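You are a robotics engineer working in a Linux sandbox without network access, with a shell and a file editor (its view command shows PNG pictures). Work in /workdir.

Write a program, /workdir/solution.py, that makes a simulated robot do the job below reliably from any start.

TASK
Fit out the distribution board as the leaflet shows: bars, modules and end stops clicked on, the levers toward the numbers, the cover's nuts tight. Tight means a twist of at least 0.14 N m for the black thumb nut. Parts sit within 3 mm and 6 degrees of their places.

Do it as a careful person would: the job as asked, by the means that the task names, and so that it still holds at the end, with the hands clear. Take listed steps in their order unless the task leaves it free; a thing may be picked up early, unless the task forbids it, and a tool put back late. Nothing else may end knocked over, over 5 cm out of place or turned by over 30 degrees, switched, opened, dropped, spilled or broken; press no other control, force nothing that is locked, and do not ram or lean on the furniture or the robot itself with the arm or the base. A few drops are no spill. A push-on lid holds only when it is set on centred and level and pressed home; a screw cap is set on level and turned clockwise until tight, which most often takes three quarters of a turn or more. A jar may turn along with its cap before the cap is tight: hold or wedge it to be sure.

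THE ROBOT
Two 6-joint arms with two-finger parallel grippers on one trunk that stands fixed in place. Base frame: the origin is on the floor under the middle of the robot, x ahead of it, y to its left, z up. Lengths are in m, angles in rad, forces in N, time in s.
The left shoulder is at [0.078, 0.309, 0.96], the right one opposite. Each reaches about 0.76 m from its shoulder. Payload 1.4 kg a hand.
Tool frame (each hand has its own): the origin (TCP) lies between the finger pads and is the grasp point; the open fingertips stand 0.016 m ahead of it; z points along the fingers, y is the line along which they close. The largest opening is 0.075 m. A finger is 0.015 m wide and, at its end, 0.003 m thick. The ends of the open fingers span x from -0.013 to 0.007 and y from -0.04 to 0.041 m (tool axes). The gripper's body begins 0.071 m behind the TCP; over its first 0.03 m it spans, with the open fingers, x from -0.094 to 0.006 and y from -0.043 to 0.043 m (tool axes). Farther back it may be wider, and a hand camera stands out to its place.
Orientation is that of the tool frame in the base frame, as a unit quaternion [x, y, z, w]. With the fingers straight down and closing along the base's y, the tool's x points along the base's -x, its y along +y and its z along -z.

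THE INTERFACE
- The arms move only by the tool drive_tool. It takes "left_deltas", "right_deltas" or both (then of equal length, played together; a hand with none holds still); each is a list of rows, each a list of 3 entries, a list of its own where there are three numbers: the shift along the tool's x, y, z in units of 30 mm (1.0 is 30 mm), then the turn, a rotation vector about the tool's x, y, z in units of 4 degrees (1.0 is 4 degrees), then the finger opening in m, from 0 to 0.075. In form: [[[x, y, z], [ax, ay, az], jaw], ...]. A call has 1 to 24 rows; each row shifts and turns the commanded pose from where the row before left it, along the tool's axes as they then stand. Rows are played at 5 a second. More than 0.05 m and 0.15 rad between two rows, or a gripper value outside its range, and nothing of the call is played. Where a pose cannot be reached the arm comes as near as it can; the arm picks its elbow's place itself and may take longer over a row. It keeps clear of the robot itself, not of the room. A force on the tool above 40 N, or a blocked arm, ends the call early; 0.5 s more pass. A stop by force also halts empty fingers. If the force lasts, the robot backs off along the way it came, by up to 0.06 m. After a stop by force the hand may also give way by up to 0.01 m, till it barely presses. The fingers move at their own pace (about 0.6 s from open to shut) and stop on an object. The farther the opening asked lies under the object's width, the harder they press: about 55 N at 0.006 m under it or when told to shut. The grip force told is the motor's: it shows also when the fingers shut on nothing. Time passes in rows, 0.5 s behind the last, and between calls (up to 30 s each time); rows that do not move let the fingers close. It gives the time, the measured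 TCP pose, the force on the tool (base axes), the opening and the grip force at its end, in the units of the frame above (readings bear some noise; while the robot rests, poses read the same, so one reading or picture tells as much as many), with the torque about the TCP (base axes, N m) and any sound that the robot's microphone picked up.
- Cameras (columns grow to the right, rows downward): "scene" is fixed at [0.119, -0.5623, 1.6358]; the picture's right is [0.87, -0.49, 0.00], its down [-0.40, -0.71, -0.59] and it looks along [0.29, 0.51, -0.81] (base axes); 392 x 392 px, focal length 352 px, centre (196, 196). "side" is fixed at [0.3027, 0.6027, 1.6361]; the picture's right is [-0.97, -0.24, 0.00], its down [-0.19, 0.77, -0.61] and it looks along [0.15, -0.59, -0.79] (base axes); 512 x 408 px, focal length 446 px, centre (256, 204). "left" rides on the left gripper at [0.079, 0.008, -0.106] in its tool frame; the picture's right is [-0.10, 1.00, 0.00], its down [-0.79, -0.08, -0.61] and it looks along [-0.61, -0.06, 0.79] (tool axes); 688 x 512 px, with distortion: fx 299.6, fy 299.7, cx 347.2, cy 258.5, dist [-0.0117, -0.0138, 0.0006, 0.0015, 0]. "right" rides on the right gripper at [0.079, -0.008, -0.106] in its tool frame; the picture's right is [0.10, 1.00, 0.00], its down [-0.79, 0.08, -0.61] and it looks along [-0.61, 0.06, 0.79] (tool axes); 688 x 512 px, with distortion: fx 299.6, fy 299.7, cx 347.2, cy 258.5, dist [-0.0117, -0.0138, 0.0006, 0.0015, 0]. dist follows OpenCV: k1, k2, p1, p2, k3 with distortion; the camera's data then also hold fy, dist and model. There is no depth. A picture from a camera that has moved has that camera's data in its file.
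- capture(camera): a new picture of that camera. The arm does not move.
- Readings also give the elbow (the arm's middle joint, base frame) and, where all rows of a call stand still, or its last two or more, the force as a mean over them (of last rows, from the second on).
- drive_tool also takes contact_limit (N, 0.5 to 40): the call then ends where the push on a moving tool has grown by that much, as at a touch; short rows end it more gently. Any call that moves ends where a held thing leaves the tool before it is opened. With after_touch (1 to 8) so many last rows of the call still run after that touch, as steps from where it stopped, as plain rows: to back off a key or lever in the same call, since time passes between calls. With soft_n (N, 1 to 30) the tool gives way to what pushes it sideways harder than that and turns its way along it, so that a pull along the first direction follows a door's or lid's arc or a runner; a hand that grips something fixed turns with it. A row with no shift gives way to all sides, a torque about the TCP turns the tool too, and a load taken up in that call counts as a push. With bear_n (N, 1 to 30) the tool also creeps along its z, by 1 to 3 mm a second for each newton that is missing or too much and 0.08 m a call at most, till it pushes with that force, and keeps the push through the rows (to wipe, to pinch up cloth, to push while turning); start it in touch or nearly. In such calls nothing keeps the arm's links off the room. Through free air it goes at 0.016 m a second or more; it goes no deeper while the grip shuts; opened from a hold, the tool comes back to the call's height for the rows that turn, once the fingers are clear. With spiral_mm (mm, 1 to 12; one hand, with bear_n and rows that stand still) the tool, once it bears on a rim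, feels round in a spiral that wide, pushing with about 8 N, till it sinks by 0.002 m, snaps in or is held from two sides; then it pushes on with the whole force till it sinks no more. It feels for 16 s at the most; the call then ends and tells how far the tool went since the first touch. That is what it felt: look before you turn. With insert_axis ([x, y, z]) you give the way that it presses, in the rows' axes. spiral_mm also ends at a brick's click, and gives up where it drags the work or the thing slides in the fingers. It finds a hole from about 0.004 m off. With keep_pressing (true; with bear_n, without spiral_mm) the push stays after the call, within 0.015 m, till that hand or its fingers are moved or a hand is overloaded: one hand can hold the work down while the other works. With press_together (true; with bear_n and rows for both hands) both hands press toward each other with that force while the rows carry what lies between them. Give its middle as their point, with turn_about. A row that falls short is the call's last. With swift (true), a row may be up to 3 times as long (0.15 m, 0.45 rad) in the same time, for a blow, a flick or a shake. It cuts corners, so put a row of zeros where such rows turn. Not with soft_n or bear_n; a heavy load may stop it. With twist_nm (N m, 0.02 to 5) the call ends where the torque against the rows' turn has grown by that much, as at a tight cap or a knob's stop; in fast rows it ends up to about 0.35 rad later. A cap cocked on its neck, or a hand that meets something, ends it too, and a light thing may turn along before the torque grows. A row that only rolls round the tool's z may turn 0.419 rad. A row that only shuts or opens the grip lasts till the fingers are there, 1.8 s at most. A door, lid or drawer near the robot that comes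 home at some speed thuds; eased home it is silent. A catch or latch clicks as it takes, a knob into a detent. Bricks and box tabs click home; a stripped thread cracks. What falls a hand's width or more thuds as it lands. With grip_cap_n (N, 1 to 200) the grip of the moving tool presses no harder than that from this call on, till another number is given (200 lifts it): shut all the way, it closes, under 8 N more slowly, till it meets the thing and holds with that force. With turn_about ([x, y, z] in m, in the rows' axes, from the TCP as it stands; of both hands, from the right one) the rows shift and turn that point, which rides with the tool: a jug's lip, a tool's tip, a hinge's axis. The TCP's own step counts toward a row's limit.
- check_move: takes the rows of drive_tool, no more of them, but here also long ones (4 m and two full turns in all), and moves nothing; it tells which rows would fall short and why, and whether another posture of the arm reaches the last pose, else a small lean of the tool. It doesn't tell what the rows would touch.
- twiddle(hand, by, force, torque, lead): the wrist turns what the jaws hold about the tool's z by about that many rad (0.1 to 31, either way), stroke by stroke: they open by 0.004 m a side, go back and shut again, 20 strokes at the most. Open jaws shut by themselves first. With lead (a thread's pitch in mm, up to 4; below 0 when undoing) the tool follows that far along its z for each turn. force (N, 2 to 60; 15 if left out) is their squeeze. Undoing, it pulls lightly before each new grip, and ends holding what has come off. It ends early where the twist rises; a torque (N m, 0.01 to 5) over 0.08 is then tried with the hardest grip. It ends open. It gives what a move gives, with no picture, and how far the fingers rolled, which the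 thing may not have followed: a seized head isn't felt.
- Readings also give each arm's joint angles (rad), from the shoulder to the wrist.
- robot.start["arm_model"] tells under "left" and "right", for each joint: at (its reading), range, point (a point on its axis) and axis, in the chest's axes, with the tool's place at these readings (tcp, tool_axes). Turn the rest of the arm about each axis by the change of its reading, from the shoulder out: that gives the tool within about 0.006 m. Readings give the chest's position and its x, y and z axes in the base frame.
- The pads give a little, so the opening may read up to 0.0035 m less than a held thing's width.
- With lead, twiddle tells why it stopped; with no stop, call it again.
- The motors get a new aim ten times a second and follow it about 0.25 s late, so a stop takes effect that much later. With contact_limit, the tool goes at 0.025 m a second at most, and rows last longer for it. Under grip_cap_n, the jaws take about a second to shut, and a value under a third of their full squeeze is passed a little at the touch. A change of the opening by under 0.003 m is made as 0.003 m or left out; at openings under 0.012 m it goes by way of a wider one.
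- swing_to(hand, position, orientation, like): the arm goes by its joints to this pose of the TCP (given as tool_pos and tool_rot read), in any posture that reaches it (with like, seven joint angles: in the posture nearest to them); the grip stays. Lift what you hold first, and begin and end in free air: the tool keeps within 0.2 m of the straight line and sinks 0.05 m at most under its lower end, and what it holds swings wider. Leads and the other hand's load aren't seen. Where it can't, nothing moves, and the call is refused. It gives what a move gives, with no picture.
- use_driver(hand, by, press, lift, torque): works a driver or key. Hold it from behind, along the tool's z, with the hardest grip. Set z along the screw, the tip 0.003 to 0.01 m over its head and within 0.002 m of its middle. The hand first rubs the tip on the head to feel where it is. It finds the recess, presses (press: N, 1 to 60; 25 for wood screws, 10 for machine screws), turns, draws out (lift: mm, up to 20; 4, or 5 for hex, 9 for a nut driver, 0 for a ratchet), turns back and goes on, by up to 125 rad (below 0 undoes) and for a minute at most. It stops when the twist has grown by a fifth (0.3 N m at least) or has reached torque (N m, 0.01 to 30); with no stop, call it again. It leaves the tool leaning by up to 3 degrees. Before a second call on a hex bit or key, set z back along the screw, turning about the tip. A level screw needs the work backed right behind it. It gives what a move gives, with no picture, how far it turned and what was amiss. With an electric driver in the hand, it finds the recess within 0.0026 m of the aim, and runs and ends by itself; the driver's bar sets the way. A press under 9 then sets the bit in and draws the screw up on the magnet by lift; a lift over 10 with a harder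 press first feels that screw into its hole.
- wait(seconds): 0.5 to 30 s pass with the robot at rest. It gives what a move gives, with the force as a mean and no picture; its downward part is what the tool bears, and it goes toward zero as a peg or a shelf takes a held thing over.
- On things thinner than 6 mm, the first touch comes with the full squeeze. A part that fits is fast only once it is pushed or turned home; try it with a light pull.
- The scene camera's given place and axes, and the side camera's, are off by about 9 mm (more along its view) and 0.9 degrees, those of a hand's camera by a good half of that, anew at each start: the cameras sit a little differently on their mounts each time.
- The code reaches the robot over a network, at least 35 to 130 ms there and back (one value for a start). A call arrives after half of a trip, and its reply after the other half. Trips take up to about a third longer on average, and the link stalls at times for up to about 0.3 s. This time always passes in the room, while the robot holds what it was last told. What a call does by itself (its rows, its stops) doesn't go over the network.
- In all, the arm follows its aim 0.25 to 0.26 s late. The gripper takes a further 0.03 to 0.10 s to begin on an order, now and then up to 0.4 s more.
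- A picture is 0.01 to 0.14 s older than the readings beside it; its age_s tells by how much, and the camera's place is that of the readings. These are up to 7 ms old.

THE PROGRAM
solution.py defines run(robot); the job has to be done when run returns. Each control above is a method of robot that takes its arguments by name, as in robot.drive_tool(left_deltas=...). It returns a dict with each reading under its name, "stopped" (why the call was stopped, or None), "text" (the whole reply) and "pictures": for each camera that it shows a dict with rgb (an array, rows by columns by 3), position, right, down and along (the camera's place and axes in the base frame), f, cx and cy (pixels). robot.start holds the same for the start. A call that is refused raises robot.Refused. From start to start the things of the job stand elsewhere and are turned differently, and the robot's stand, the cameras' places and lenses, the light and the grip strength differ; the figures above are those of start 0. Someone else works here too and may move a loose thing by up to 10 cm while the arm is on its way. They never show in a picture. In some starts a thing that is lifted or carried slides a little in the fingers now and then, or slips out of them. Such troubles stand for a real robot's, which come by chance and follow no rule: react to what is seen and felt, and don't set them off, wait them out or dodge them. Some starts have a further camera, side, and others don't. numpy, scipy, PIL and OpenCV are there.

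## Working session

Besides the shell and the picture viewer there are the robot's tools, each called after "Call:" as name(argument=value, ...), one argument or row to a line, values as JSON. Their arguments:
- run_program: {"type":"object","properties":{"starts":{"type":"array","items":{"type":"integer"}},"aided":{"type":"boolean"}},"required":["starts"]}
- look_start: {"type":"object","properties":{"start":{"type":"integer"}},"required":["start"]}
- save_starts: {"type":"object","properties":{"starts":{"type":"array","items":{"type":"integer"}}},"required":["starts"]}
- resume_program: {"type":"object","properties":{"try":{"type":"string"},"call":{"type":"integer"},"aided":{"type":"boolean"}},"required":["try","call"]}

Start 0 reads:
time_s: 0.0
left_tool_pos: [0.2795, 0.4421, 0.988]
left_tool_rot: [-0.003, 1.0, 0.003, -0.003]
left_contact_force: [0.4, 0.2, -0.5]
left_ft_torque: [-0.01, 0.03, -0.01]
left_gripper_width: 0.0749
left_grip_force: 0.0
left_joint angles: [-0.49, 0.105, 0.0, 1.684, 1.354, 1.58, -0.485]
left_elbow: [0.1018, 0.3221, 1.2229]
right_tool_pos: [0.2448, -0.4847, 0.9889]
right_tool_rot: [0.003, 1.0, -0.009, -0.003]
right_contact_force: [0.4, -0.1, -0.4]
right_ft_torque: [0.01, 0.0, 0.0]
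right_gripper_width: 0.0749
right_grip_force: 0.0
right_joint angles: [-0.668, 0.079, 0.0, 1.709, 1.349, 1.588, -0.665]
right_elbow: [0.0919, -0.325, 1.2229]
chest position: [-0.0, 0.0001, 0.96]
chest axes: [[1.0, -0.0004, 0.0], [0.0004, 1.0, 0.0], [0.0, 0.0, 1.0]]
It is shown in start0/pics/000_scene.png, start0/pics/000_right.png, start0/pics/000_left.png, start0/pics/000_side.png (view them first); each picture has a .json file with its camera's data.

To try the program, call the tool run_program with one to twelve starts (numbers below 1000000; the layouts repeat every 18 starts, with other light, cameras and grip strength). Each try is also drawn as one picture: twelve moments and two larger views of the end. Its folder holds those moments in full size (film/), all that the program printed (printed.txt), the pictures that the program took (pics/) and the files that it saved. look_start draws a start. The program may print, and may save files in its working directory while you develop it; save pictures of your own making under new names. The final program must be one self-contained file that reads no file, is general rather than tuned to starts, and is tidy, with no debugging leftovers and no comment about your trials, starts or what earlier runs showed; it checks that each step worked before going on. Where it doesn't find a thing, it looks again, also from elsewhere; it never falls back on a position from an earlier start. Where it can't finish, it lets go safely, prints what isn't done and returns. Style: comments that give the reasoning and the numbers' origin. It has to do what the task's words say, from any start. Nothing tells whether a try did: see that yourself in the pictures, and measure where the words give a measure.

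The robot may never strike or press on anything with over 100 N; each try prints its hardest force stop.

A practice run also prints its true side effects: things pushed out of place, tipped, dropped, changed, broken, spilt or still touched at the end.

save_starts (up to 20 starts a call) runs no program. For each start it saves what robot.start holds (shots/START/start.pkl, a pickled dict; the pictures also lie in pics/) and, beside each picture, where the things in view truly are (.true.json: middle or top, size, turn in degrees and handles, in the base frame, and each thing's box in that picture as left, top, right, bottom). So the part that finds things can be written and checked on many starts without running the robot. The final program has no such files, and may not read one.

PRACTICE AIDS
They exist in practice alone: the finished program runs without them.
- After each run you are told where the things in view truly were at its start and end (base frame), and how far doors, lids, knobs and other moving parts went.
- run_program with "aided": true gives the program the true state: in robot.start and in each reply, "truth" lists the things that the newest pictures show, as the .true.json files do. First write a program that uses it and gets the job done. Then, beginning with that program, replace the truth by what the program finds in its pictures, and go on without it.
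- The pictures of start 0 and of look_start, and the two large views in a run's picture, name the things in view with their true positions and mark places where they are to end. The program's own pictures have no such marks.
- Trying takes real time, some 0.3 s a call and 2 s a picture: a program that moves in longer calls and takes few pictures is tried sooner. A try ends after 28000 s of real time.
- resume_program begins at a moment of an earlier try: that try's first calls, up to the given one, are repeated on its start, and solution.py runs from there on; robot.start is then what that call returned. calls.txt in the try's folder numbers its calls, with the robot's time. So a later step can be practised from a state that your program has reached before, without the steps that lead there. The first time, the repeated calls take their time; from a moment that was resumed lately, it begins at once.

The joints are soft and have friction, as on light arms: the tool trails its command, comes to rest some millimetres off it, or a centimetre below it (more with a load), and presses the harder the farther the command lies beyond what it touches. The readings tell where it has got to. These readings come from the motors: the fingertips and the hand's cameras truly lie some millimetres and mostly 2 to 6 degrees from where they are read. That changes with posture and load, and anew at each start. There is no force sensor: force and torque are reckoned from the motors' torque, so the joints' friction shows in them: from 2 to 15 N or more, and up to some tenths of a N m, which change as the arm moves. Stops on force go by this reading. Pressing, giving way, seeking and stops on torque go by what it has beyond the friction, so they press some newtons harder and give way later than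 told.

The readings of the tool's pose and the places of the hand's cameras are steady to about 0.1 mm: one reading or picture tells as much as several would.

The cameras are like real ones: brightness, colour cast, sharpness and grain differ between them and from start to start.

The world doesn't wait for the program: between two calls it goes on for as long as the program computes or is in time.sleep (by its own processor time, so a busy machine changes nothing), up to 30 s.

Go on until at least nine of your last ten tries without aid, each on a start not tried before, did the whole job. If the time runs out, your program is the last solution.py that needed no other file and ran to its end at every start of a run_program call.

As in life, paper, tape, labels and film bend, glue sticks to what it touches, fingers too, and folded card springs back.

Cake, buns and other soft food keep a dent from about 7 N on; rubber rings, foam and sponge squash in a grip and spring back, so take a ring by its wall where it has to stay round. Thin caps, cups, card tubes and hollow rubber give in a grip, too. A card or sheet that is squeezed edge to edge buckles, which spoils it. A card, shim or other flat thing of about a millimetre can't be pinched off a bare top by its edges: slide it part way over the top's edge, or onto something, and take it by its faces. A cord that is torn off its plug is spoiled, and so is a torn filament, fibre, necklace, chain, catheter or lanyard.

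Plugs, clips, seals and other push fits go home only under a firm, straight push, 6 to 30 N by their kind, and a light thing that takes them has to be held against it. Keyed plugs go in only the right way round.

```bash
cd /workdir; ls -laR . | head -50; cat start0/pics/*.json; nproc; free -g; python3 -c "import cv2, scipy, numpy; print(cv2.__version__, scipy.__version__, numpy.__version__)"; pip list 2>/dev/null
```

```text
.:
total 16
drwxr-xr-x  4 agent agent 4096 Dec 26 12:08 .
drwxr-xr-x 22 root  root  4096 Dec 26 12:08 ..
drwxr-xr-x  2 agent agent 4096 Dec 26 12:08 pics
drwxr-xr-x  3 agent agent 4096 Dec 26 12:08 start0

./pics:
total 8
drwxr-xr-x 2 agent agent 4096 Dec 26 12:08 .
drwxr-xr-x 4 agent agent 4096 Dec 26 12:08 ..

./start0:
total 12
drwxr-xr-x 3 agent agent 4096 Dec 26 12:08 .
drwxr-xr-x 4 agent agent 4096 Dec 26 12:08 ..
drwxr-xr-x 2 agent agent 4096 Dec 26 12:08 pics

./start0/pics:
total 1660
drwxr-xr-x 2 agent agent   4096 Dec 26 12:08 .
drwxr-xr-x 3 agent agent   4096 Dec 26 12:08 ..
-rw-r--r-- 1 agent agent    277 Jan  1  1970 000_left.json
-rw-r--r-- 1 agent agent 517515 Jan  1  1970 000_left.png
-rw-r--r-- 1 agent agent    278 Jan  1  1970 000_right.json
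-rw-r--r-- 1 agent agent 533560 Jan  1  1970 000_right.png
-rw-r--r-- 1 agent agent    198 Jan  1  1970 000_scene.json
-rw-r--r-- 1 agent agent 286310 Jan  1  1970 000_scene.png
-rw-r--r-- 1 agent agent    198 Jan  1  1970 000_side.json
-rw-r--r-- 1 agent agent 329378 Jan  1  1970 000_side.png
{"position": [0.2003, 0.4489, 1.0947], "right": [0.0912, 0.9959, 0.0051], "down": [0.7918, -0.0755, 0.6061], "along": [0.604, -0.0512, -0.7954], "f": 299.6, "cx": 347.2, "cy": 258.5, "fy": 299.7, "dist": [-0.0117, -0.0138, 0.0006, 0.0015, 0], "model": "radial", "age_s": 0.103}{"position": [0.1655, -0.4903, 1.0948], "right": [-0.0937, 0.9955, -0.016], "down": [0.7932, 0.0843, 0.6031], "along": [0.6017, 0.0438, -0.7975], "f": 299.6, "cx": 347.2, "cy": 258.5, "fy": 299.7, "dist": [-0.0117, -0.0138, 0.0006, 0.0015, 0], "model": "radial", "age_s": 0.095}{"position": [0.119, -0.5623, 1.6358], "right": [0.8718, -0.4899, 0.0], "down": [-0.3963, -0.7054, -0.5877], "along": [0.2879, 0.5123, -0.8091], "f": 351.8, "cx": 196.0, "cy": 196.0, "age_s": 0.079}{"position": [0.3027, 0.6027, 1.6361], "right": [-0.9707, -0.2405, 0.0], "down": [-0.1902, 0.7677, -0.6119], "along": [0.1471, -0.594, -0.7909], "f": 446.3, "cx": 256.0, "cy": 204.0, "age_s": 0.103}2
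               total        used        free      shared  buff/cache   available
Mem:               3           0           3           0           0           3
Swap:              0           0           0
4.12.0 1.16.1 2.3.5
```

View /workdir/start0/pics/000_scene.png

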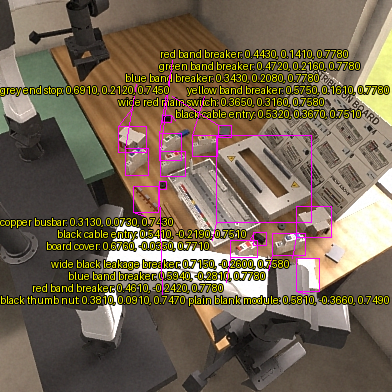

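View /workdir/start0/pics/000_right.png

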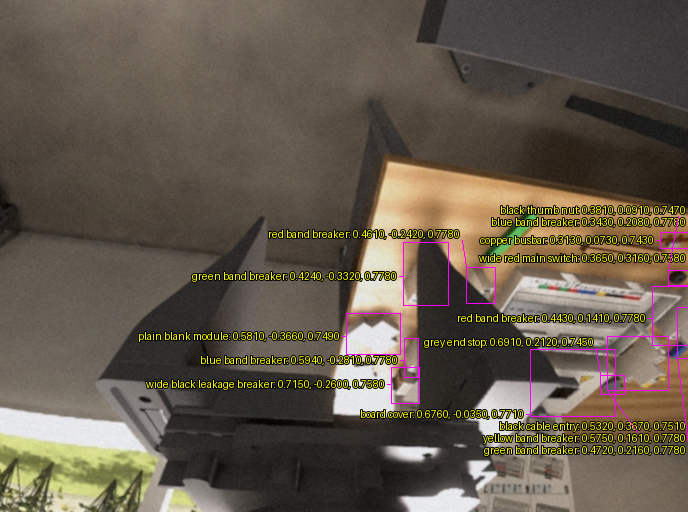

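View /workdir/start0/pics/000_left.png

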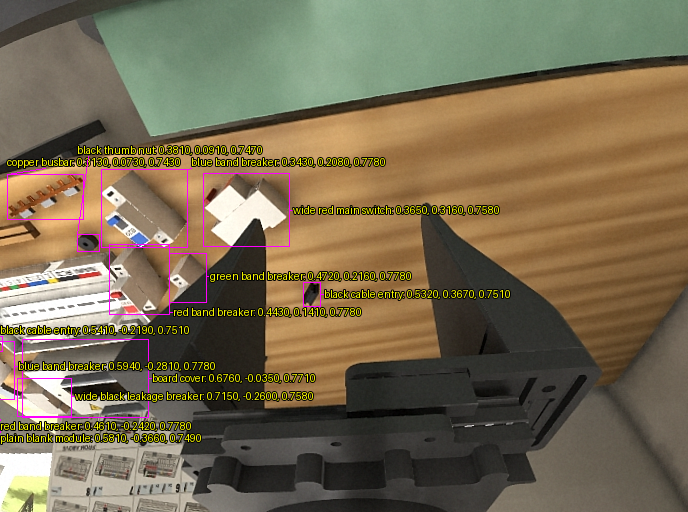

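View /workdir/start0/pics/000_side.png

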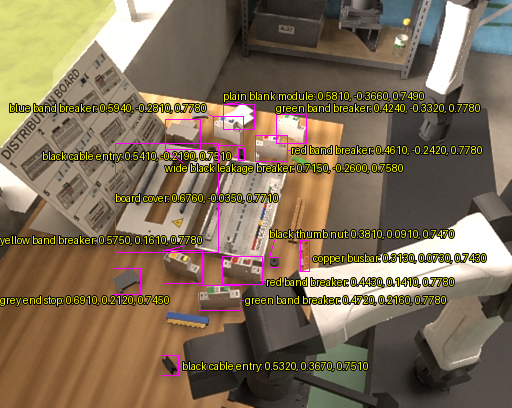

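Call:
save_starts(
  starts=[0,1,2,3,4,5,6,7,8,9,10,11,12,13,14,15,16,17],
)

```text
shots/0: start.pkl, pics/000_scene.true.json, pics/000_right.true.json, pics/000_left.true.json, pics/000_side.true.json
shots/1: start.pkl, pics/000_scene.true.json, pics/000_right.true.json, pics/000_left.true.json, pics/000_side.true.json
shots/2: start.pkl, pics/000_scene.true.json, pics/000_right.true.json, pics/000_left.true.json, pics/000_side.true.json
shots/3: start.pkl, pics/000_scene.true.json, pics/000_right.true.json, pics/000_left.true.json, pics/000_side.true.json
shots/4: start.pkl, pics/000_scene.true.json, pics/000_right.true.json, pics/000_left.true.json, pics/000_side.true.json
shots/5: start.pkl, pics/000_scene.true.json, pics/000_right.true.json, pics/000_left.true.json, pics/000_side.true.json
shots/6: start.pkl, pics/000_scene.true.json, pics/000_right.true.json, pics/000_left.true.json, pics/000_side.true.json
shots/7: start.pkl, pics/000_scene.true.json, pics/000_right.true.json, pics/000_left.true.json, pics/000_side.true.json
shots/8: start.pkl, pics/000_scene.true.json, pics/000_right.true.json, pics/000_left.true.json, pics/000_side.true.json
shots/9: start.pkl, pics/000_scene.true.json, pics/000_right.true.json, pics/000_left.true.json, pics/000_side.true.json
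shots/10: start.pkl, pics/000_scene.true.json, pics/000_right.true.json, pics/000_left.true.json, pics/000_side.true.json
shots/11: start.pkl, pics/000_scene.true.json, pics/000_right.true.json, pics/000_left.true.json, pics/000_side.true.json
shots/12: start.pkl, pics/000_scene.true.json, pics/000_right.true.json, pics/000_left.true.json, pics/000_side.true.json
shots/13: start.pkl, pics/000_scene.true.json, pics/000_right.true.json, pics/000_left.true.json, pics/000_side.true.json
shots/14: start.pkl, pics/000_scene.true.json, pics/000_right.true.json, pics/000_left.true.json, pics/000_side.true.json
shots/15: start.pkl, pics/000_scene.true.json, pics/000_right.true.json, pics/000_left.true.json, pics/000_side.true.json
shots/16: start.pkl, pics/000_scene.true.json, pics/000_right.true.json, pics/000_left.true.json, pics/000_side.true.json
shots/17: start.pkl, pics/000_scene.true.json, pics/000_right.true.json, pics/000_left.true.json, pics/000_side.true.json
```

Call:
look_start(
  start=1,
)

```text
time_s: 0.0
left_tool_pos: [0.2942, 0.4149, 0.9874]
left_tool_rot: [-0.003, 1.0, 0.004, -0.002]
left_contact_force: [-0.3, 0.2, 0.4]
left_ft_torque: [0.01, 0.0, -0.04]
left_gripper_width: 0.075
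left_grip_force: 0.1
left_joint angles: [-0.389, 0.108, 0.0, 1.682, 1.349, 1.58, -0.384]
left_elbow: [0.1051, 0.3181, 1.2219]
right_tool_pos: [0.3029, -0.2518, 0.9898]
right_tool_rot: [-0.001, 1.0, 0.006, 0.003]
right_contact_force: [-0.8, -0.3, 0.3]
right_ft_torque: [0.0, -0.02, -0.01]
right_gripper_width: 0.075
right_grip_force: 0.1
right_joint angles: [0.161, 0.066, 0.0, 1.717, 1.351, 1.56, 0.159]
right_elbow: [0.0968, -0.2939, 1.2229]
chest position: [-0.0001, -0.0001, 0.9599]
chest axes: [[1.0, -0.0004, 0.0], [0.0004, 1.0, 0.0], [0.0, 0.0, 1.0]]
pictures: runs/002_start1/pics/000_scene.png, runs/002_start1/pics/000_right.png, runs/002_start1/pics/000_left.png, runs/002_start1/pics/000_side.png
```

```bash
cd /workdir; ls shots/0 shots/0/pics; cat shots/0/pics/000_scene.true.json | python3 -m json.tool --compact | head -c 6000; echo; python3 -c "
import pickle
d=pickle.load(open('shots/0/start.pkl','rb'))
for k,v in d.items():
    if k=='pictures':
        for c,p in v.items(): print(c,{a:(b.shape if a=='rgb' else b) for a,b in p.items()})
    else: print(k,v)
"
```

```text
shots/0:
pics
start.pkl

shots/0/pics:
000_left.json
000_left.png
000_left.true.json
000_right.json
000_right.png
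000_right.true.json
000_scene.json
000_scene.png
000_scene.true.json
000_side.json
000_side.png
000_side.true.json
{"time_s":0.0,"things":[{"name":"black cable entry","centre":[0.532,0.367,0.751],"size":[0.032,0.014,0.022],"yaw":145.0,"tilt":0,"foot_top_z":[0.74,0.762],"box":[162,115,171,122]},{"name":"black cable entry","centre":[0.541,-0.219,0.751],"size":[0.032,0.014,0.022],"yaw":108.0,"tilt":0,"foot_top_z":[0.74,0.762],"box":[253,232,266,245]},{"name":"copper busbar","centre":[0.313,0.073,0.743],"size":[0.124,0.006,0.02],"yaw":101.0,"tilt":90,"foot_top_z":[0.74,0.746],"box":[133,186,158,212]},{"name":"board cover","centre":[0.676,-0.035,0.771],"size":[0.292,0.16,0.061],"yaw":-90.0,"tilt":0,"foot_top_z":[0.74,0.801],"box":[216,135,311,222]},{"name":"wide red main switch","centre":[0.365,0.316,0.758],"size":[0.036,0.085,0.076],"yaw":-139.0,"tilt":90,"foot_top_z":[0.74,0.776],"box":[118,126,146,152]},{"name":"wide black leakage breaker","centre":[0.715,-0.26,0.758],"size":[0.036,0.085,0.076],"yaw":-85.0,"tilt":90,"foot_top_z":[0.74,0.776],"box":[296,206,331,237]},{"name":"yellow band breaker","centre":[0.575,0.161,0.778],"size":[0.018,0.085,0.076],"yaw":-102.0,"tilt":0,"foot_top_z":[0.74,0.816],"box":[192,135,217,156]},{"name":"blue band breaker","centre":[0.343,0.208,0.778],"size":[0.018,0.085,0.076],"yaw":-68.0,"tilt":0,"foot_top_z":[0.74,0.816],"box":[125,148,148,175]},{"name":"blue band breaker","centre":[0.594,-0.281,0.778],"size":[0.018,0.085,0.076],"yaw":-103.0,"tilt":0,"foot_top_z":[0.74,0.816],"box":[272,233,305,255]},{"name":"red band breaker","centre":[0.461,-0.242,0.778],"size":[0.018,0.085,0.076],"yaw":-87.0,"tilt":0,"foot_top_z":[0.74,0.816],"box":[230,240,257,257]},{"name":"green band breaker","centre":[0.472,0.216,0.778],"size":[0.018,0.085,0.076],"yaw":-72.0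,"tilt":0,"foot_top_z":[0.74,0.816],"box":[159,133,181,160]},{"name":"red band breaker","centre":[0.443,0.141,0.778],"size":[0.018,0.085,0.076],"yaw":-90.0,"tilt":0,"foot_top_z":[0.74,0.816],"box":[160,151,185,176]},{"name":"green band breaker","centre":[0.424,-0.332,0.778],"size":[0.018,0.085,0.076],"yaw":-103.0,"tilt":0,"foot_top_z":[0.74,0.816]},{"name":"plain blank module","centre":[0.581,-0.366,0.749],"size":[0.018,0.085,0.07],"yaw":35.0,"tilt":90,"foot_top_z":[0.74,0.758],"box":[296,258,319,291]},{"name":"grey end stop","centre":[0.691,0.212,0.745],"size":[0.01,0.048,0.04],"yaw":-42.0,"tilt":90,"foot_top_z":[0.74,0.75],"box":[218,125,231,137]},{"name":"black thumb nut","centre":[0.381,0.091,0.747],"size":[0.022,0.022,0.014],"yaw":96.0,"tilt":0,"foot_top_z":[0.74,0.754],"box":[159,181,166,189]}]}

stopped None
text time_s: 0.0
left_tool_pos: [0.2795, 0.4421, 0.988]
left_tool_rot: [-0.003, 1.0, 0.003, -0.003]
left_contact_force: [0.4, 0.2, -0.5]
left_ft_torque: [-0.01, 0.03, -0.01]
left_gripper_width: 0.0749
left_grip_force: 0.0
left_joint angles: [-0.49, 0.105, 0.0, 1.684, 1.354, 1.58, -0.485]
left_elbow: [0.1018, 0.3221, 1.2229]
right_tool_pos: [0.2448, -0.4847, 0.9889]
right_tool_rot: [0.003, 1.0, -0.009, -0.003]
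right_contact_force: [0.4, -0.1, -0.4]
right_ft_torque: [0.01, 0.0, 0.0]
right_gripper_width: 0.0749
right_grip_force: 0.0
right_joint angles: [-0.668, 0.079, 0.0, 1.709, 1.349, 1.588, -0.665]
right_elbow: [0.0919, -0.325, 1.2229]
chest position: [-0.0, 0.0001, 0.96]
chest axes: [[1.0, -0.0004, 0.0], [0.0004, 1.0, 0.0], [0.0, 0.0, 1.0]]
time_s 0.0
left_tool_pos [0.2795, 0.4421, 0.988]
left_tool_rot [-0.003, 1.0, 0.003, -0.003]
left_contact_force [0.4, 0.2, -0.5]
left_ft_torque [-0.01, 0.03, -0.01]
left_gripper_width 0.0749
left_grip_force 0.0
left_joint angles [-0.49, 0.105, 0.0, 1.684, 1.354, 1.58, -0.485]
left_elbow [0.1018, 0.3221, 1.2229]
right_tool_pos [0.2448, -0.4847, 0.9889]
right_tool_rot [0.003, 1.0, -0.009, -0.003]
right_contact_force [0.4, -0.1, -0.4]
right_ft_torque [0.01, 0.0, 0.0]
right_gripper_width 0.0749
right_grip_force 0.0
right_joint angles [-0.668, 0.079, 0.0, 1.709, 1.349, 1.588, -0.665]
right_elbow [0.0919, -0.325, 1.2229]
chest position [-0.0, 0.0001, 0.96]
chest axes [[1.0, -0.0004, 0.0], [0.0004, 1.0, 0.0], [0.0, 0.0, 1.0]]
scene {'position': array([ 0.119 , -0.5623,  1.6358]), 'right': array([ 0.8718, -0.4899,  0.    ]), 'down': array([-0.3963, -0.7054, -0.5877]), 'along': array([ 0.2879,  0.5123, -0.8091]), 'f': 351.8, 'cx': 196.0, 'cy': 196.0, 'age_s': 0.079, 'rgb': (392, 392, 3)}
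right {'position': array([ 0.1655, -0.4903,  1.0948]), 'right': array([-0.0937,  0.9955, -0.016 ]), 'down': array([0.7932, 0.0843, 0.6031]), 'along': array([ 0.6017,  0.0438, -0.7975]), 'f': 299.6, 'cx': 347.2, 'cy': 258.5, 'fy': 299.7, 'dist': array([-0.0117, -0.0138,  0.0006,  0.0015,  0.    ]), 'model': 'radial', 'age_s': 0.095, 'rgb': (512, 688, 3)}
left {'position': array([0.2003, 0.4489, 1.0947]), 'right': array([0.0912, 0.9959, 0.0051]), 'down': array([ 0.7918, -0.0755,  0.6061]), 'along': array([ 0.604 , -0.0512, -0.7954]), 'f': 299.6, 'cx': 347.2, 'cy': 258.5, 'fy': 299.7, 'dist': array([-0.0117, -0.0138,  0.0006,  0.0015,  0.    ]), 'model': 'radial', 'age_s': 0.103, 'rgb': (512, 688, 3)}
side {'position': array([0.3027, 0.6027, 1.6361]), 'right': array([-0.9707, -0.2405,  0.    ]), 'down': array([-0.1902,  0.7677, -0.6119]), 'along': array([ 0.1471, -0.594 , -0.7909]), 'f': 446.3, 'cx': 256.0, 'cy': 204.0, 'age_s': 0.103, 'rgb': (408, 512, 3)}
arm_model {'left': {'at': [-0.49096, 0.10542, 0.0, 1.68389, 1.35438, 1.57882, -0.48503], 'range': [[-2.58309, 3.01942], [-1.53589, 2.05949], [0.0, 0.0], [0.03491, 3.05433], [-1.53589, 1.53589], [0.03491, 3.10669], [-2.05949, 2.05949]], 'point': [[0.06, 0.3, -0.0409], [0.0776, 0.3094, 0.0], [0.0776, 0.3094, 0.0], [0.1021, 0.3225, 0.2625], [0.3245, 0.4414, 0.268], [0.3592, 0.46, 0.1939], [0.3242, 0.4416, 0.1587]], 'axis': [[0.0, 0.0, -1.0], [-0.4715, 0.8819, 0.0], [0.0, 0.0, 0.0], [-0.4715, 0.8819, 0.0], [-0.4715, 0.8819, 0.0], [0.8819, 0.4715, -0.002], [0.0056, -0.0062, 1.0]], 'slides': [False, False, False, False, False, False, False], 'tcp': [0.2795, 0.4421, 0.0279], 'tool_axes': [[-1.0, -0.006, 0.0056], [-0.006, 1.0, 0.0062], [-0.0056, 0.0062, -1.0]]}, 'right': {'at': [-0.66916, 0.07941, 0.0, 1.7092, 1.34896, 1.58877,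 -0.6648], 'range': [[-2.58309, 3.01942], [-1.53589, 2.05949], [0.0, 0.0], [0.03491, 3.05433], [-1.53589, 1.53589], [0.03491, 3.10669], [-2.05949, 2.05949]], 'point': [[0.06, -0.3, -0.0409], [0.0757, -0.3124, 0.0], [0.0757, -0.3124, 0.0], [0.0921, -0.3254, 0.2632], [0.2899, -0.4818, 0.2688], [0.3211, -0.5065, 0.195], [0.2899, -0.4826, 0.1595]], 'axis': [[0.0, 0.0, 1.0], [0.6203, 0.7844, 0.0], [0.0, 0.0, 0.0], [0.6203, 0.7844, 0.0], [0.6203, 0.7844, 0.0], [-0.7844, 0.6203, -0.0041], [-0.0079, -0.0166, -0.9998]], 'slides': [False, False, False, False, False, False, False], 'tcp': [0.2448, -0.4846, 0.0289], 'tool_axes': [[-1.0, 0.0045, 0.0078], [0.0043, 0.9999, -0.0166], [-0.0079, -0.0166, -0.9998]]}}
```

```bash
cd /workdir; mkdir -p tmp; cat > up.py <<'E'
import sys,cv2
# usage: up.py in out scale [x0 y0 x1 y1]
im=cv2.imread(sys.argv[1]); s=float(sys.argv[3])
if len(sys.argv)>4:
    x0,y0,x1,y1=map(int,sys.argv[4:8]); im=im[y0:y1,x0:x1]
cv2.imwrite(sys.argv[2],cv2.resize(im,None,fx=s,fy=s,interpolation=cv2.INTER_CUBIC))
E
python3 up.py shots/0/pics/000_scene.png tmp/a.png 4 90 70 392 330; python3 up.py shots/0/pics/000_side.png tmp/b.png 3.5 0 30 360 400
```

```text
(no output)
```

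View /workdir/tmp/a.png

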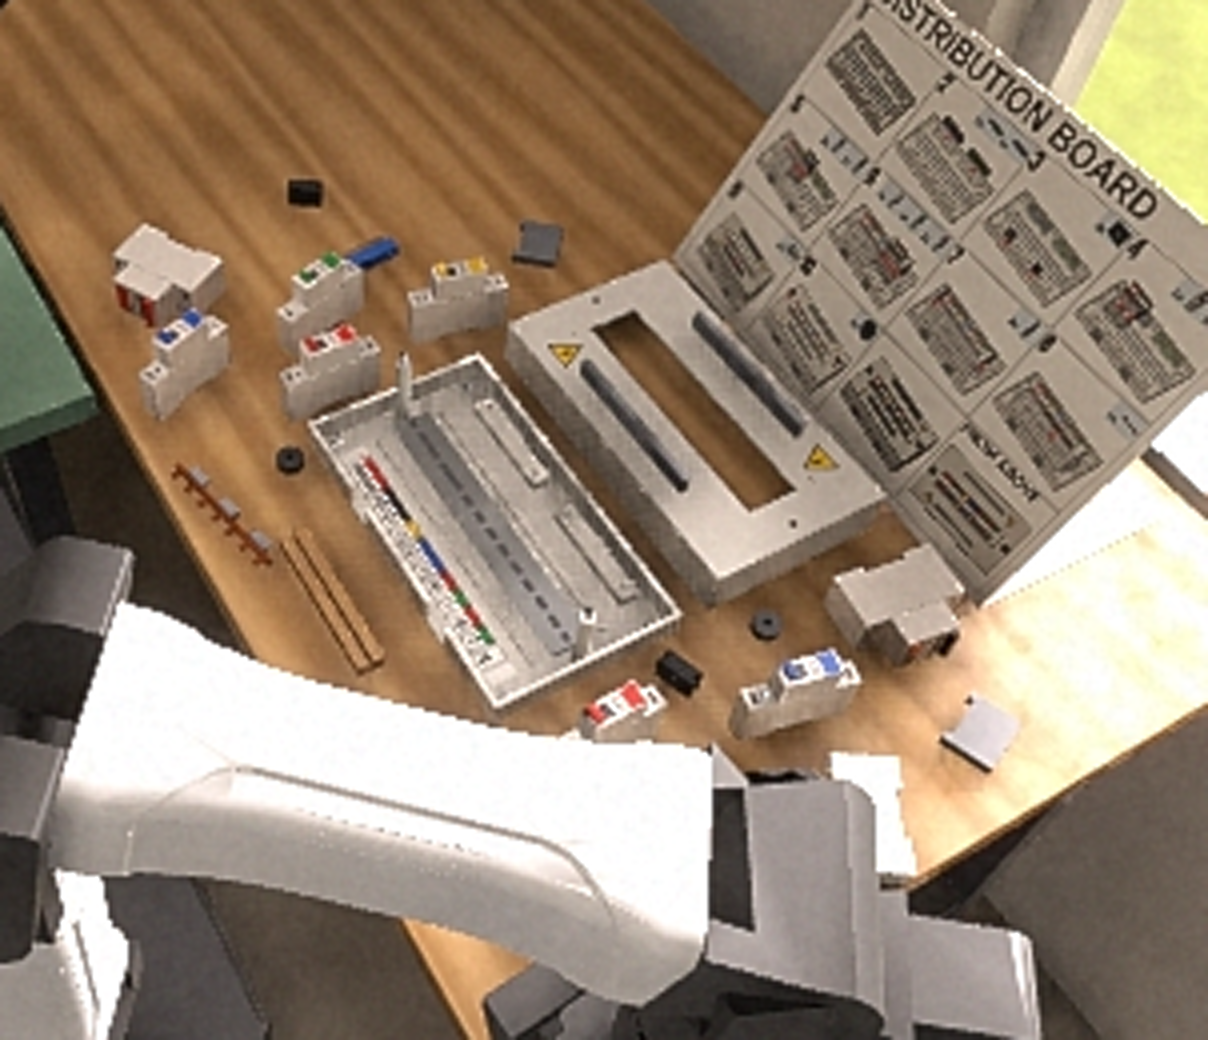

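View /workdir/tmp/b.png

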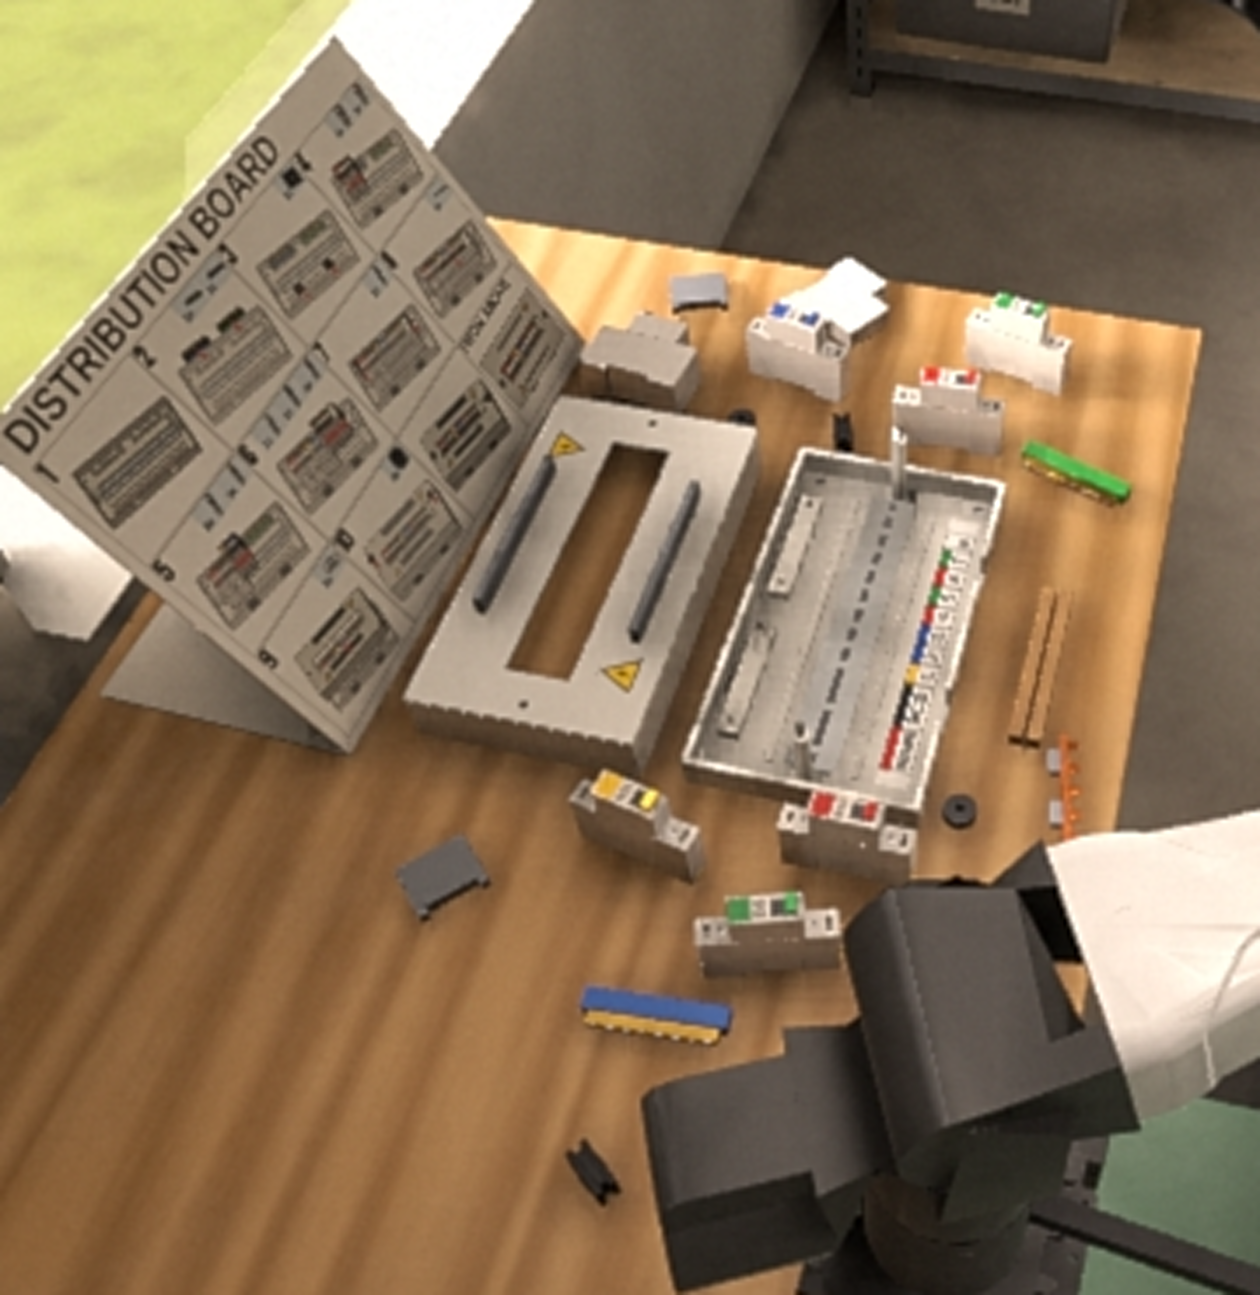

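```bash
cd /workdir; cat > lst.py <<'E'
import json,glob,sys
for s in map(int,sys.argv[1:]):
    seen={}
    for f in sorted(glob.glob(f'shots/{s}/pics/*.true.json')):
        for t in json.load(open(f))['things']:
            seen[(t['name'],tuple(t.get('centre',t.get('top',[]))))]=t
    print('--- start',s,len(seen), [f.split('_')[-1] for f in glob.glob(f'shots/{s}/pics/*.png')])
    for k,t in sorted(seen.items()):
        print('  ',{a:b for a,b in t.items() if a not in('box',)})
E
python3 lst.py 0 1 2 3 | sed "s/'//g"
```

```text
--- start 0 16 [scene.png, left.png, right.png, side.png]
   {name: black cable entry, centre: [0.532, 0.367, 0.751], size: [0.032, 0.014, 0.022], yaw: 145.0, tilt: 0, foot_top_z: [0.74, 0.762]}
   {name: black cable entry, centre: [0.541, -0.219, 0.751], size: [0.032, 0.014, 0.022], yaw: 108.0, tilt: 0, foot_top_z: [0.74, 0.762]}
   {name: black thumb nut, centre: [0.381, 0.091, 0.747], size: [0.022, 0.022, 0.014], yaw: 96.0, tilt: 0, foot_top_z: [0.74, 0.754]}
   {name: blue band breaker, centre: [0.343, 0.208, 0.778], size: [0.018, 0.085, 0.076], yaw: -68.0, tilt: 0, foot_top_z: [0.74, 0.816]}
   {name: blue band breaker, centre: [0.594, -0.281, 0.778], size: [0.018, 0.085, 0.076], yaw: -103.0, tilt: 0, foot_top_z: [0.74, 0.816]}
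   {name: board cover, centre: [0.676, -0.035, 0.771], size: [0.292, 0.16, 0.061], yaw: -90.0, tilt: 0, foot_top_z: [0.74, 0.801]}
   {name: copper busbar, centre: [0.313, 0.073, 0.743], size: [0.124, 0.006, 0.02], yaw: 101.0, tilt: 90, foot_top_z: [0.74, 0.746]}
   {name: green band breaker, centre: [0.424, -0.332, 0.778], size: [0.018, 0.085, 0.076], yaw: -103.0, tilt: 0, foot_top_z: [0.74, 0.816]}
   {name: green band breaker, centre: [0.472, 0.216, 0.778], size: [0.018, 0.085, 0.076], yaw: -72.0, tilt: 0, foot_top_z: [0.74, 0.816]}
   {name: grey end stop, centre: [0.691, 0.212, 0.745], size: [0.01, 0.048, 0.04], yaw: -42.0, tilt: 90, foot_top_z: [0.74, 0.75]}
   {name: plain blank module, centre: [0.581, -0.366, 0.749], size: [0.018, 0.085, 0.07], yaw: 35.0, tilt: 90, foot_top_z: [0.74, 0.758]}
   {name: red band breaker, centre: [0.443, 0.141, 0.778], size: [0.018, 0.085, 0.076], yaw: -90.0, tilt: 0, foot_top_z: [0.74, 0.816]}
   {name: red band breaker, centre: [0.461, -0.242, 0.778], size: [0.018, 0.085, 0.076], yaw: -87.0, tilt: 0, foot_top_z: [0.74, 0.816]}
   {name: wide black leakage breaker, centre: [0.715, -0.26, 0.758], size: [0.036, 0.085, 0.076], yaw: -85.0, tilt: 90, foot_top_z: [0.74, 0.776]}
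   {name: wide red main switch, centre: [0.365, 0.316, 0.758], size: [0.036, 0.085, 0.076], yaw: -139.0, tilt: 90, foot_top_z: [0.74, 0.776]}
   {name: yellow band breaker, centre: [0.575, 0.161, 0.778], size: [0.018, 0.085, 0.076], yaw: -102.0, tilt: 0, foot_top_z: [0.74, 0.816]}
--- start 1 16 [scene.png, left.png, right.png, side.png]
   {name: black cable entry, centre: [0.395, -0.213, 0.751], size: [0.032, 0.014, 0.022], yaw: -79.0, tilt: 0, foot_top_z: [0.74, 0.762]}
   {name: black cable entry, centre: [0.709, 0.123, 0.751], size: [0.032, 0.014, 0.022], yaw: 103.0, tilt: 0, foot_top_z: [0.74, 0.762]}
   {name: black thumb nut, centre: [0.394, 0.238, 0.747], size: [0.022, 0.022, 0.014], yaw: 45.0, tilt: 0, foot_top_z: [0.74, 0.754]}
   {name: blue band breaker, centre: [0.443, 0.15, 0.778], size: [0.018, 0.085, 0.076], yaw: -79.0, tilt: 0, foot_top_z: [0.74, 0.816]}
   {name: blue band breaker, centre: [0.542, -0.379, 0.778], size: [0.018, 0.085, 0.076], yaw: -70.0, tilt: 0, foot_top_z: [0.74, 0.816]}
   {name: board cover, centre: [0.671, -0.08, 0.771], size: [0.292, 0.16, 0.061], yaw: -86.0, tilt: 0, foot_top_z: [0.74, 0.801]}
   {name: copper busbar, centre: [0.382, -0.064, 0.743], size: [0.124, 0.006, 0.02], yaw: -85.0, tilt: 90, foot_top_z: [0.74, 0.746]}
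   {name: green band breaker, centre: [0.362, -0.319, 0.778], size: [0.018, 0.085, 0.076], yaw: -106.0, tilt: 0, foot_top_z: [0.74, 0.816]}
   {name: green band breaker, centre: [0.543, 0.203, 0.778], size: [0.018, 0.085, 0.076], yaw: -100.0, tilt: 0, foot_top_z: [0.74, 0.816]}
   {name: grey end stop, centre: [0.498, 0.302, 0.745], size: [0.01, 0.048, 0.04], yaw: 114.0, tilt: 90, foot_top_z: [0.74, 0.75]}
   {name: plain blank module, centre: [0.605, -0.282, 0.749], size: [0.018, 0.085, 0.07], yaw: 4.0, tilt: 90, foot_top_z: [0.74, 0.758]}
   {name: red band breaker, centre: [0.431, 0.101, 0.778], size: [0.018, 0.085, 0.076], yaw: -98.0, tilt: 0, foot_top_z: [0.74, 0.816]}
   {name: red band breaker, centre: [0.466, -0.286, 0.778], size: [0.018, 0.085, 0.076], yaw: -64.0, tilt: 0, foot_top_z: [0.74, 0.816]}
   {name: wide black leakage breaker, centre: [0.35, -0.415, 0.758], size: [0.036, 0.085, 0.076], yaw: 59.0, tilt: 90, foot_top_z: [0.74, 0.776]}
   {name: wide red main switch, centre: [0.766, 0.205, 0.758], size: [0.036, 0.085, 0.076], yaw: 4.0, tilt: 90, foot_top_z: [0.74, 0.776]}
   {name: yellow band breaker, centre: [0.552, 0.113, 0.778], size: [0.018, 0.085, 0.076], yaw: -97.0, tilt: 0, foot_top_z: [0.74, 0.816]}
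--- start 2 16 [scene.png, left.png, right.png, side.png]
   {name: black cable entry, centre: [0.346, -0.332, 0.751], size: [0.032, 0.014, 0.022], yaw: -145.0, tilt: 0, foot_top_z: [0.74, 0.762]}
   {name: black cable entry, centre: [0.374, 0.367, 0.751], size: [0.032, 0.014, 0.022], yaw: 3.0, tilt: 0, foot_top_z: [0.74, 0.762]}
   {name: black thumb nut, centre: [0.67, 0.238, 0.747], size: [0.022, 0.022, 0.014], yaw: 4.0, tilt: 0, foot_top_z: [0.74, 0.754]}
   {name: blue band breaker, centre: [0.435, 0.218, 0.778], size: [0.018, 0.085, 0.076], yaw: -85.0, tilt: 0, foot_top_z: [0.74, 0.816]}
   {name: blue band breaker, centre: [0.556, -0.306, 0.778], size: [0.018, 0.085, 0.076], yaw: -73.0, tilt: 0, foot_top_z: [0.74, 0.816]}
   {name: board cover, centre: [0.668, -0.044, 0.771], size: [0.292, 0.16, 0.061], yaw: -91.0, tilt: 0, foot_top_z: [0.74, 0.801]}
   {name: copper busbar, centre: [0.528, -0.023, 0.748], size: [0.124, 0.006, 0.02], yaw: -90.0, tilt: 76, foot_top_z: [0.742, 0.753]}
   {name: green band breaker, centre: [0.374, -0.278, 0.778], size: [0.018, 0.085, 0.076], yaw: -92.0, tilt: 0, foot_top_z: [0.74, 0.816]}
   {name: green band breaker, centre: [0.544, 0.225, 0.778], size: [0.018, 0.085, 0.076], yaw: -63.0, tilt: 0, foot_top_z: [0.74, 0.816]}
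   {name: grey end stop, centre: [0.741, 0.245, 0.745], size: [0.01, 0.048, 0.04], yaw: -106.0, tilt: 90, foot_top_z: [0.74, 0.75]}
   {name: plain blank module, centre: [0.552, -0.25, 0.775], size: [0.018, 0.085, 0.07], yaw: -80.0, tilt: 0, foot_top_z: [0.74, 0.81]}
   {name: red band breaker, centre: [0.375, 0.14, 0.778], size: [0.018, 0.085, 0.076], yaw: -92.0, tilt: 0, foot_top_z: [0.74, 0.816]}
   {name: red band breaker, centre: [0.394, -0.23, 0.778], size: [0.018, 0.085, 0.076], yaw: -90.0, tilt: 0, foot_top_z: [0.74, 0.816]}
   {name: wide black leakage breaker, centre: [0.687, -0.342, 0.758], size: [0.036, 0.085, 0.076], yaw: -114.0, tilt: 90, foot_top_z: [0.74, 0.776]}
   {name: wide red main switch, centre: [0.466, 0.326, 0.758], size: [0.036, 0.085, 0.076], yaw: 146.0, tilt: 90, foot_top_z: [0.74, 0.776]}
   {name: yellow band breaker, centre: [0.544, 0.169, 0.778], size: [0.018, 0.085, 0.076], yaw: -88.0, tilt: 0, foot_top_z: [0.74, 0.816]}
--- start 3 16 [scene.png, left.png, right.png, side.png]
   {name: black cable entry, centre: [0.421, 0.22, 0.751], size: [0.032, 0.014, 0.022], yaw: 25.0, tilt: 0, foot_top_z: [0.74, 0.762]}
   {name: black cable entry, centre: [0.501, -0.472, 0.751], size: [0.032, 0.014, 0.022], yaw: 170.0, tilt: 0, foot_top_z: [0.74, 0.762]}
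   {name: black thumb nut, centre: [0.556, 0.226, 0.747], size: [0.022, 0.022, 0.014], yaw: -139.0, tilt: 0, foot_top_z: [0.74, 0.754]}
   {name: blue band breaker, centre: [0.436, 0.1, 0.778], size: [0.018, 0.085, 0.076], yaw: -92.0, tilt: 0, foot_top_z: [0.74, 0.816]}
   {name: blue band breaker, centre: [0.623, -0.368, 0.778], size: [0.018, 0.085, 0.076], yaw: -81.0, tilt: 0, foot_top_z: [0.74, 0.816]}
   {name: board cover, centre: [0.722, -0.133, 0.771], size: [0.292, 0.16, 0.061], yaw: -86.0, tilt: 0, foot_top_z: [0.74, 0.801]}
   {name: copper busbar, centre: [0.439, -0.119, 0.743], size: [0.124, 0.006, 0.02], yaw: -85.0, tilt: 90, foot_top_z: [0.74, 0.746]}
   {name: green band breaker, centre: [0.456, -0.384, 0.778], size: [0.018, 0.085, 0.076], yaw: -83.0, tilt: 0, foot_top_z: [0.74, 0.816]}
   {name: green band breaker, centre: [0.615, 0.154, 0.778], size: [0.018, 0.085, 0.076], yaw: -66.0, tilt: 0, foot_top_z: [0.74, 0.816]}
   {name: grey end stop, centre: [0.631, 0.25, 0.745], size: [0.01, 0.048, 0.04], yaw: 103.0, tilt: 90, foot_top_z: [0.74, 0.75]}
   {name: plain blank module, centre: [0.78, -0.388, 0.749], size: [0.018, 0.085, 0.07], yaw: -127.0, tilt: 90, foot_top_z: [0.74, 0.758]}
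   {name: red band breaker, centre: [0.488, -0.323, 0.778], size: [0.018, 0.085, 0.076], yaw: -99.0, tilt: 0, foot_top_z: [0.74, 0.816]}
   {name: red band breaker, centre: [0.496, 0.05, 0.778], size: [0.018, 0.085, 0.076], yaw: -84.0, tilt: 0, foot_top_z: [0.74, 0.816]}
   {name: wide black leakage breaker, centre: [0.644, -0.482, 0.758], size: [0.036, 0.085, 0.076], yaw: -76.0, tilt: 90, foot_top_z: [0.74, 0.776]}
   {name: wide red main switch, centre: [0.749, 0.105, 0.758], size: [0.036, 0.085, 0.076], yaw: 38.0, tilt: 90, foot_top_z: [0.74, 0.776]}
   {name: yellow band breaker, centre: [0.626, 0.073, 0.778], size: [0.018, 0.085, 0.076], yaw: -90.0, tilt: 0, foot_top_z: [0.74, 0.816]}
```

```bash
cd /workdir; python3 -c "
import cv2,numpy as np
ims=[cv2.resize(cv2.imread(f'shots/{s}/pics/000_scene.png'),None,fx=1.5,fy=1.5,interpolation=cv2.INTER_CUBIC) for s in range(18)]
for k in range(2):
    cv2.imwrite(f'tmp/m{k}.png',np.vstack([np.hstack(ims[9*k+3*i:9*k+3*i+3]) for i in range(3)]))
"
```

```text
(no output)
```

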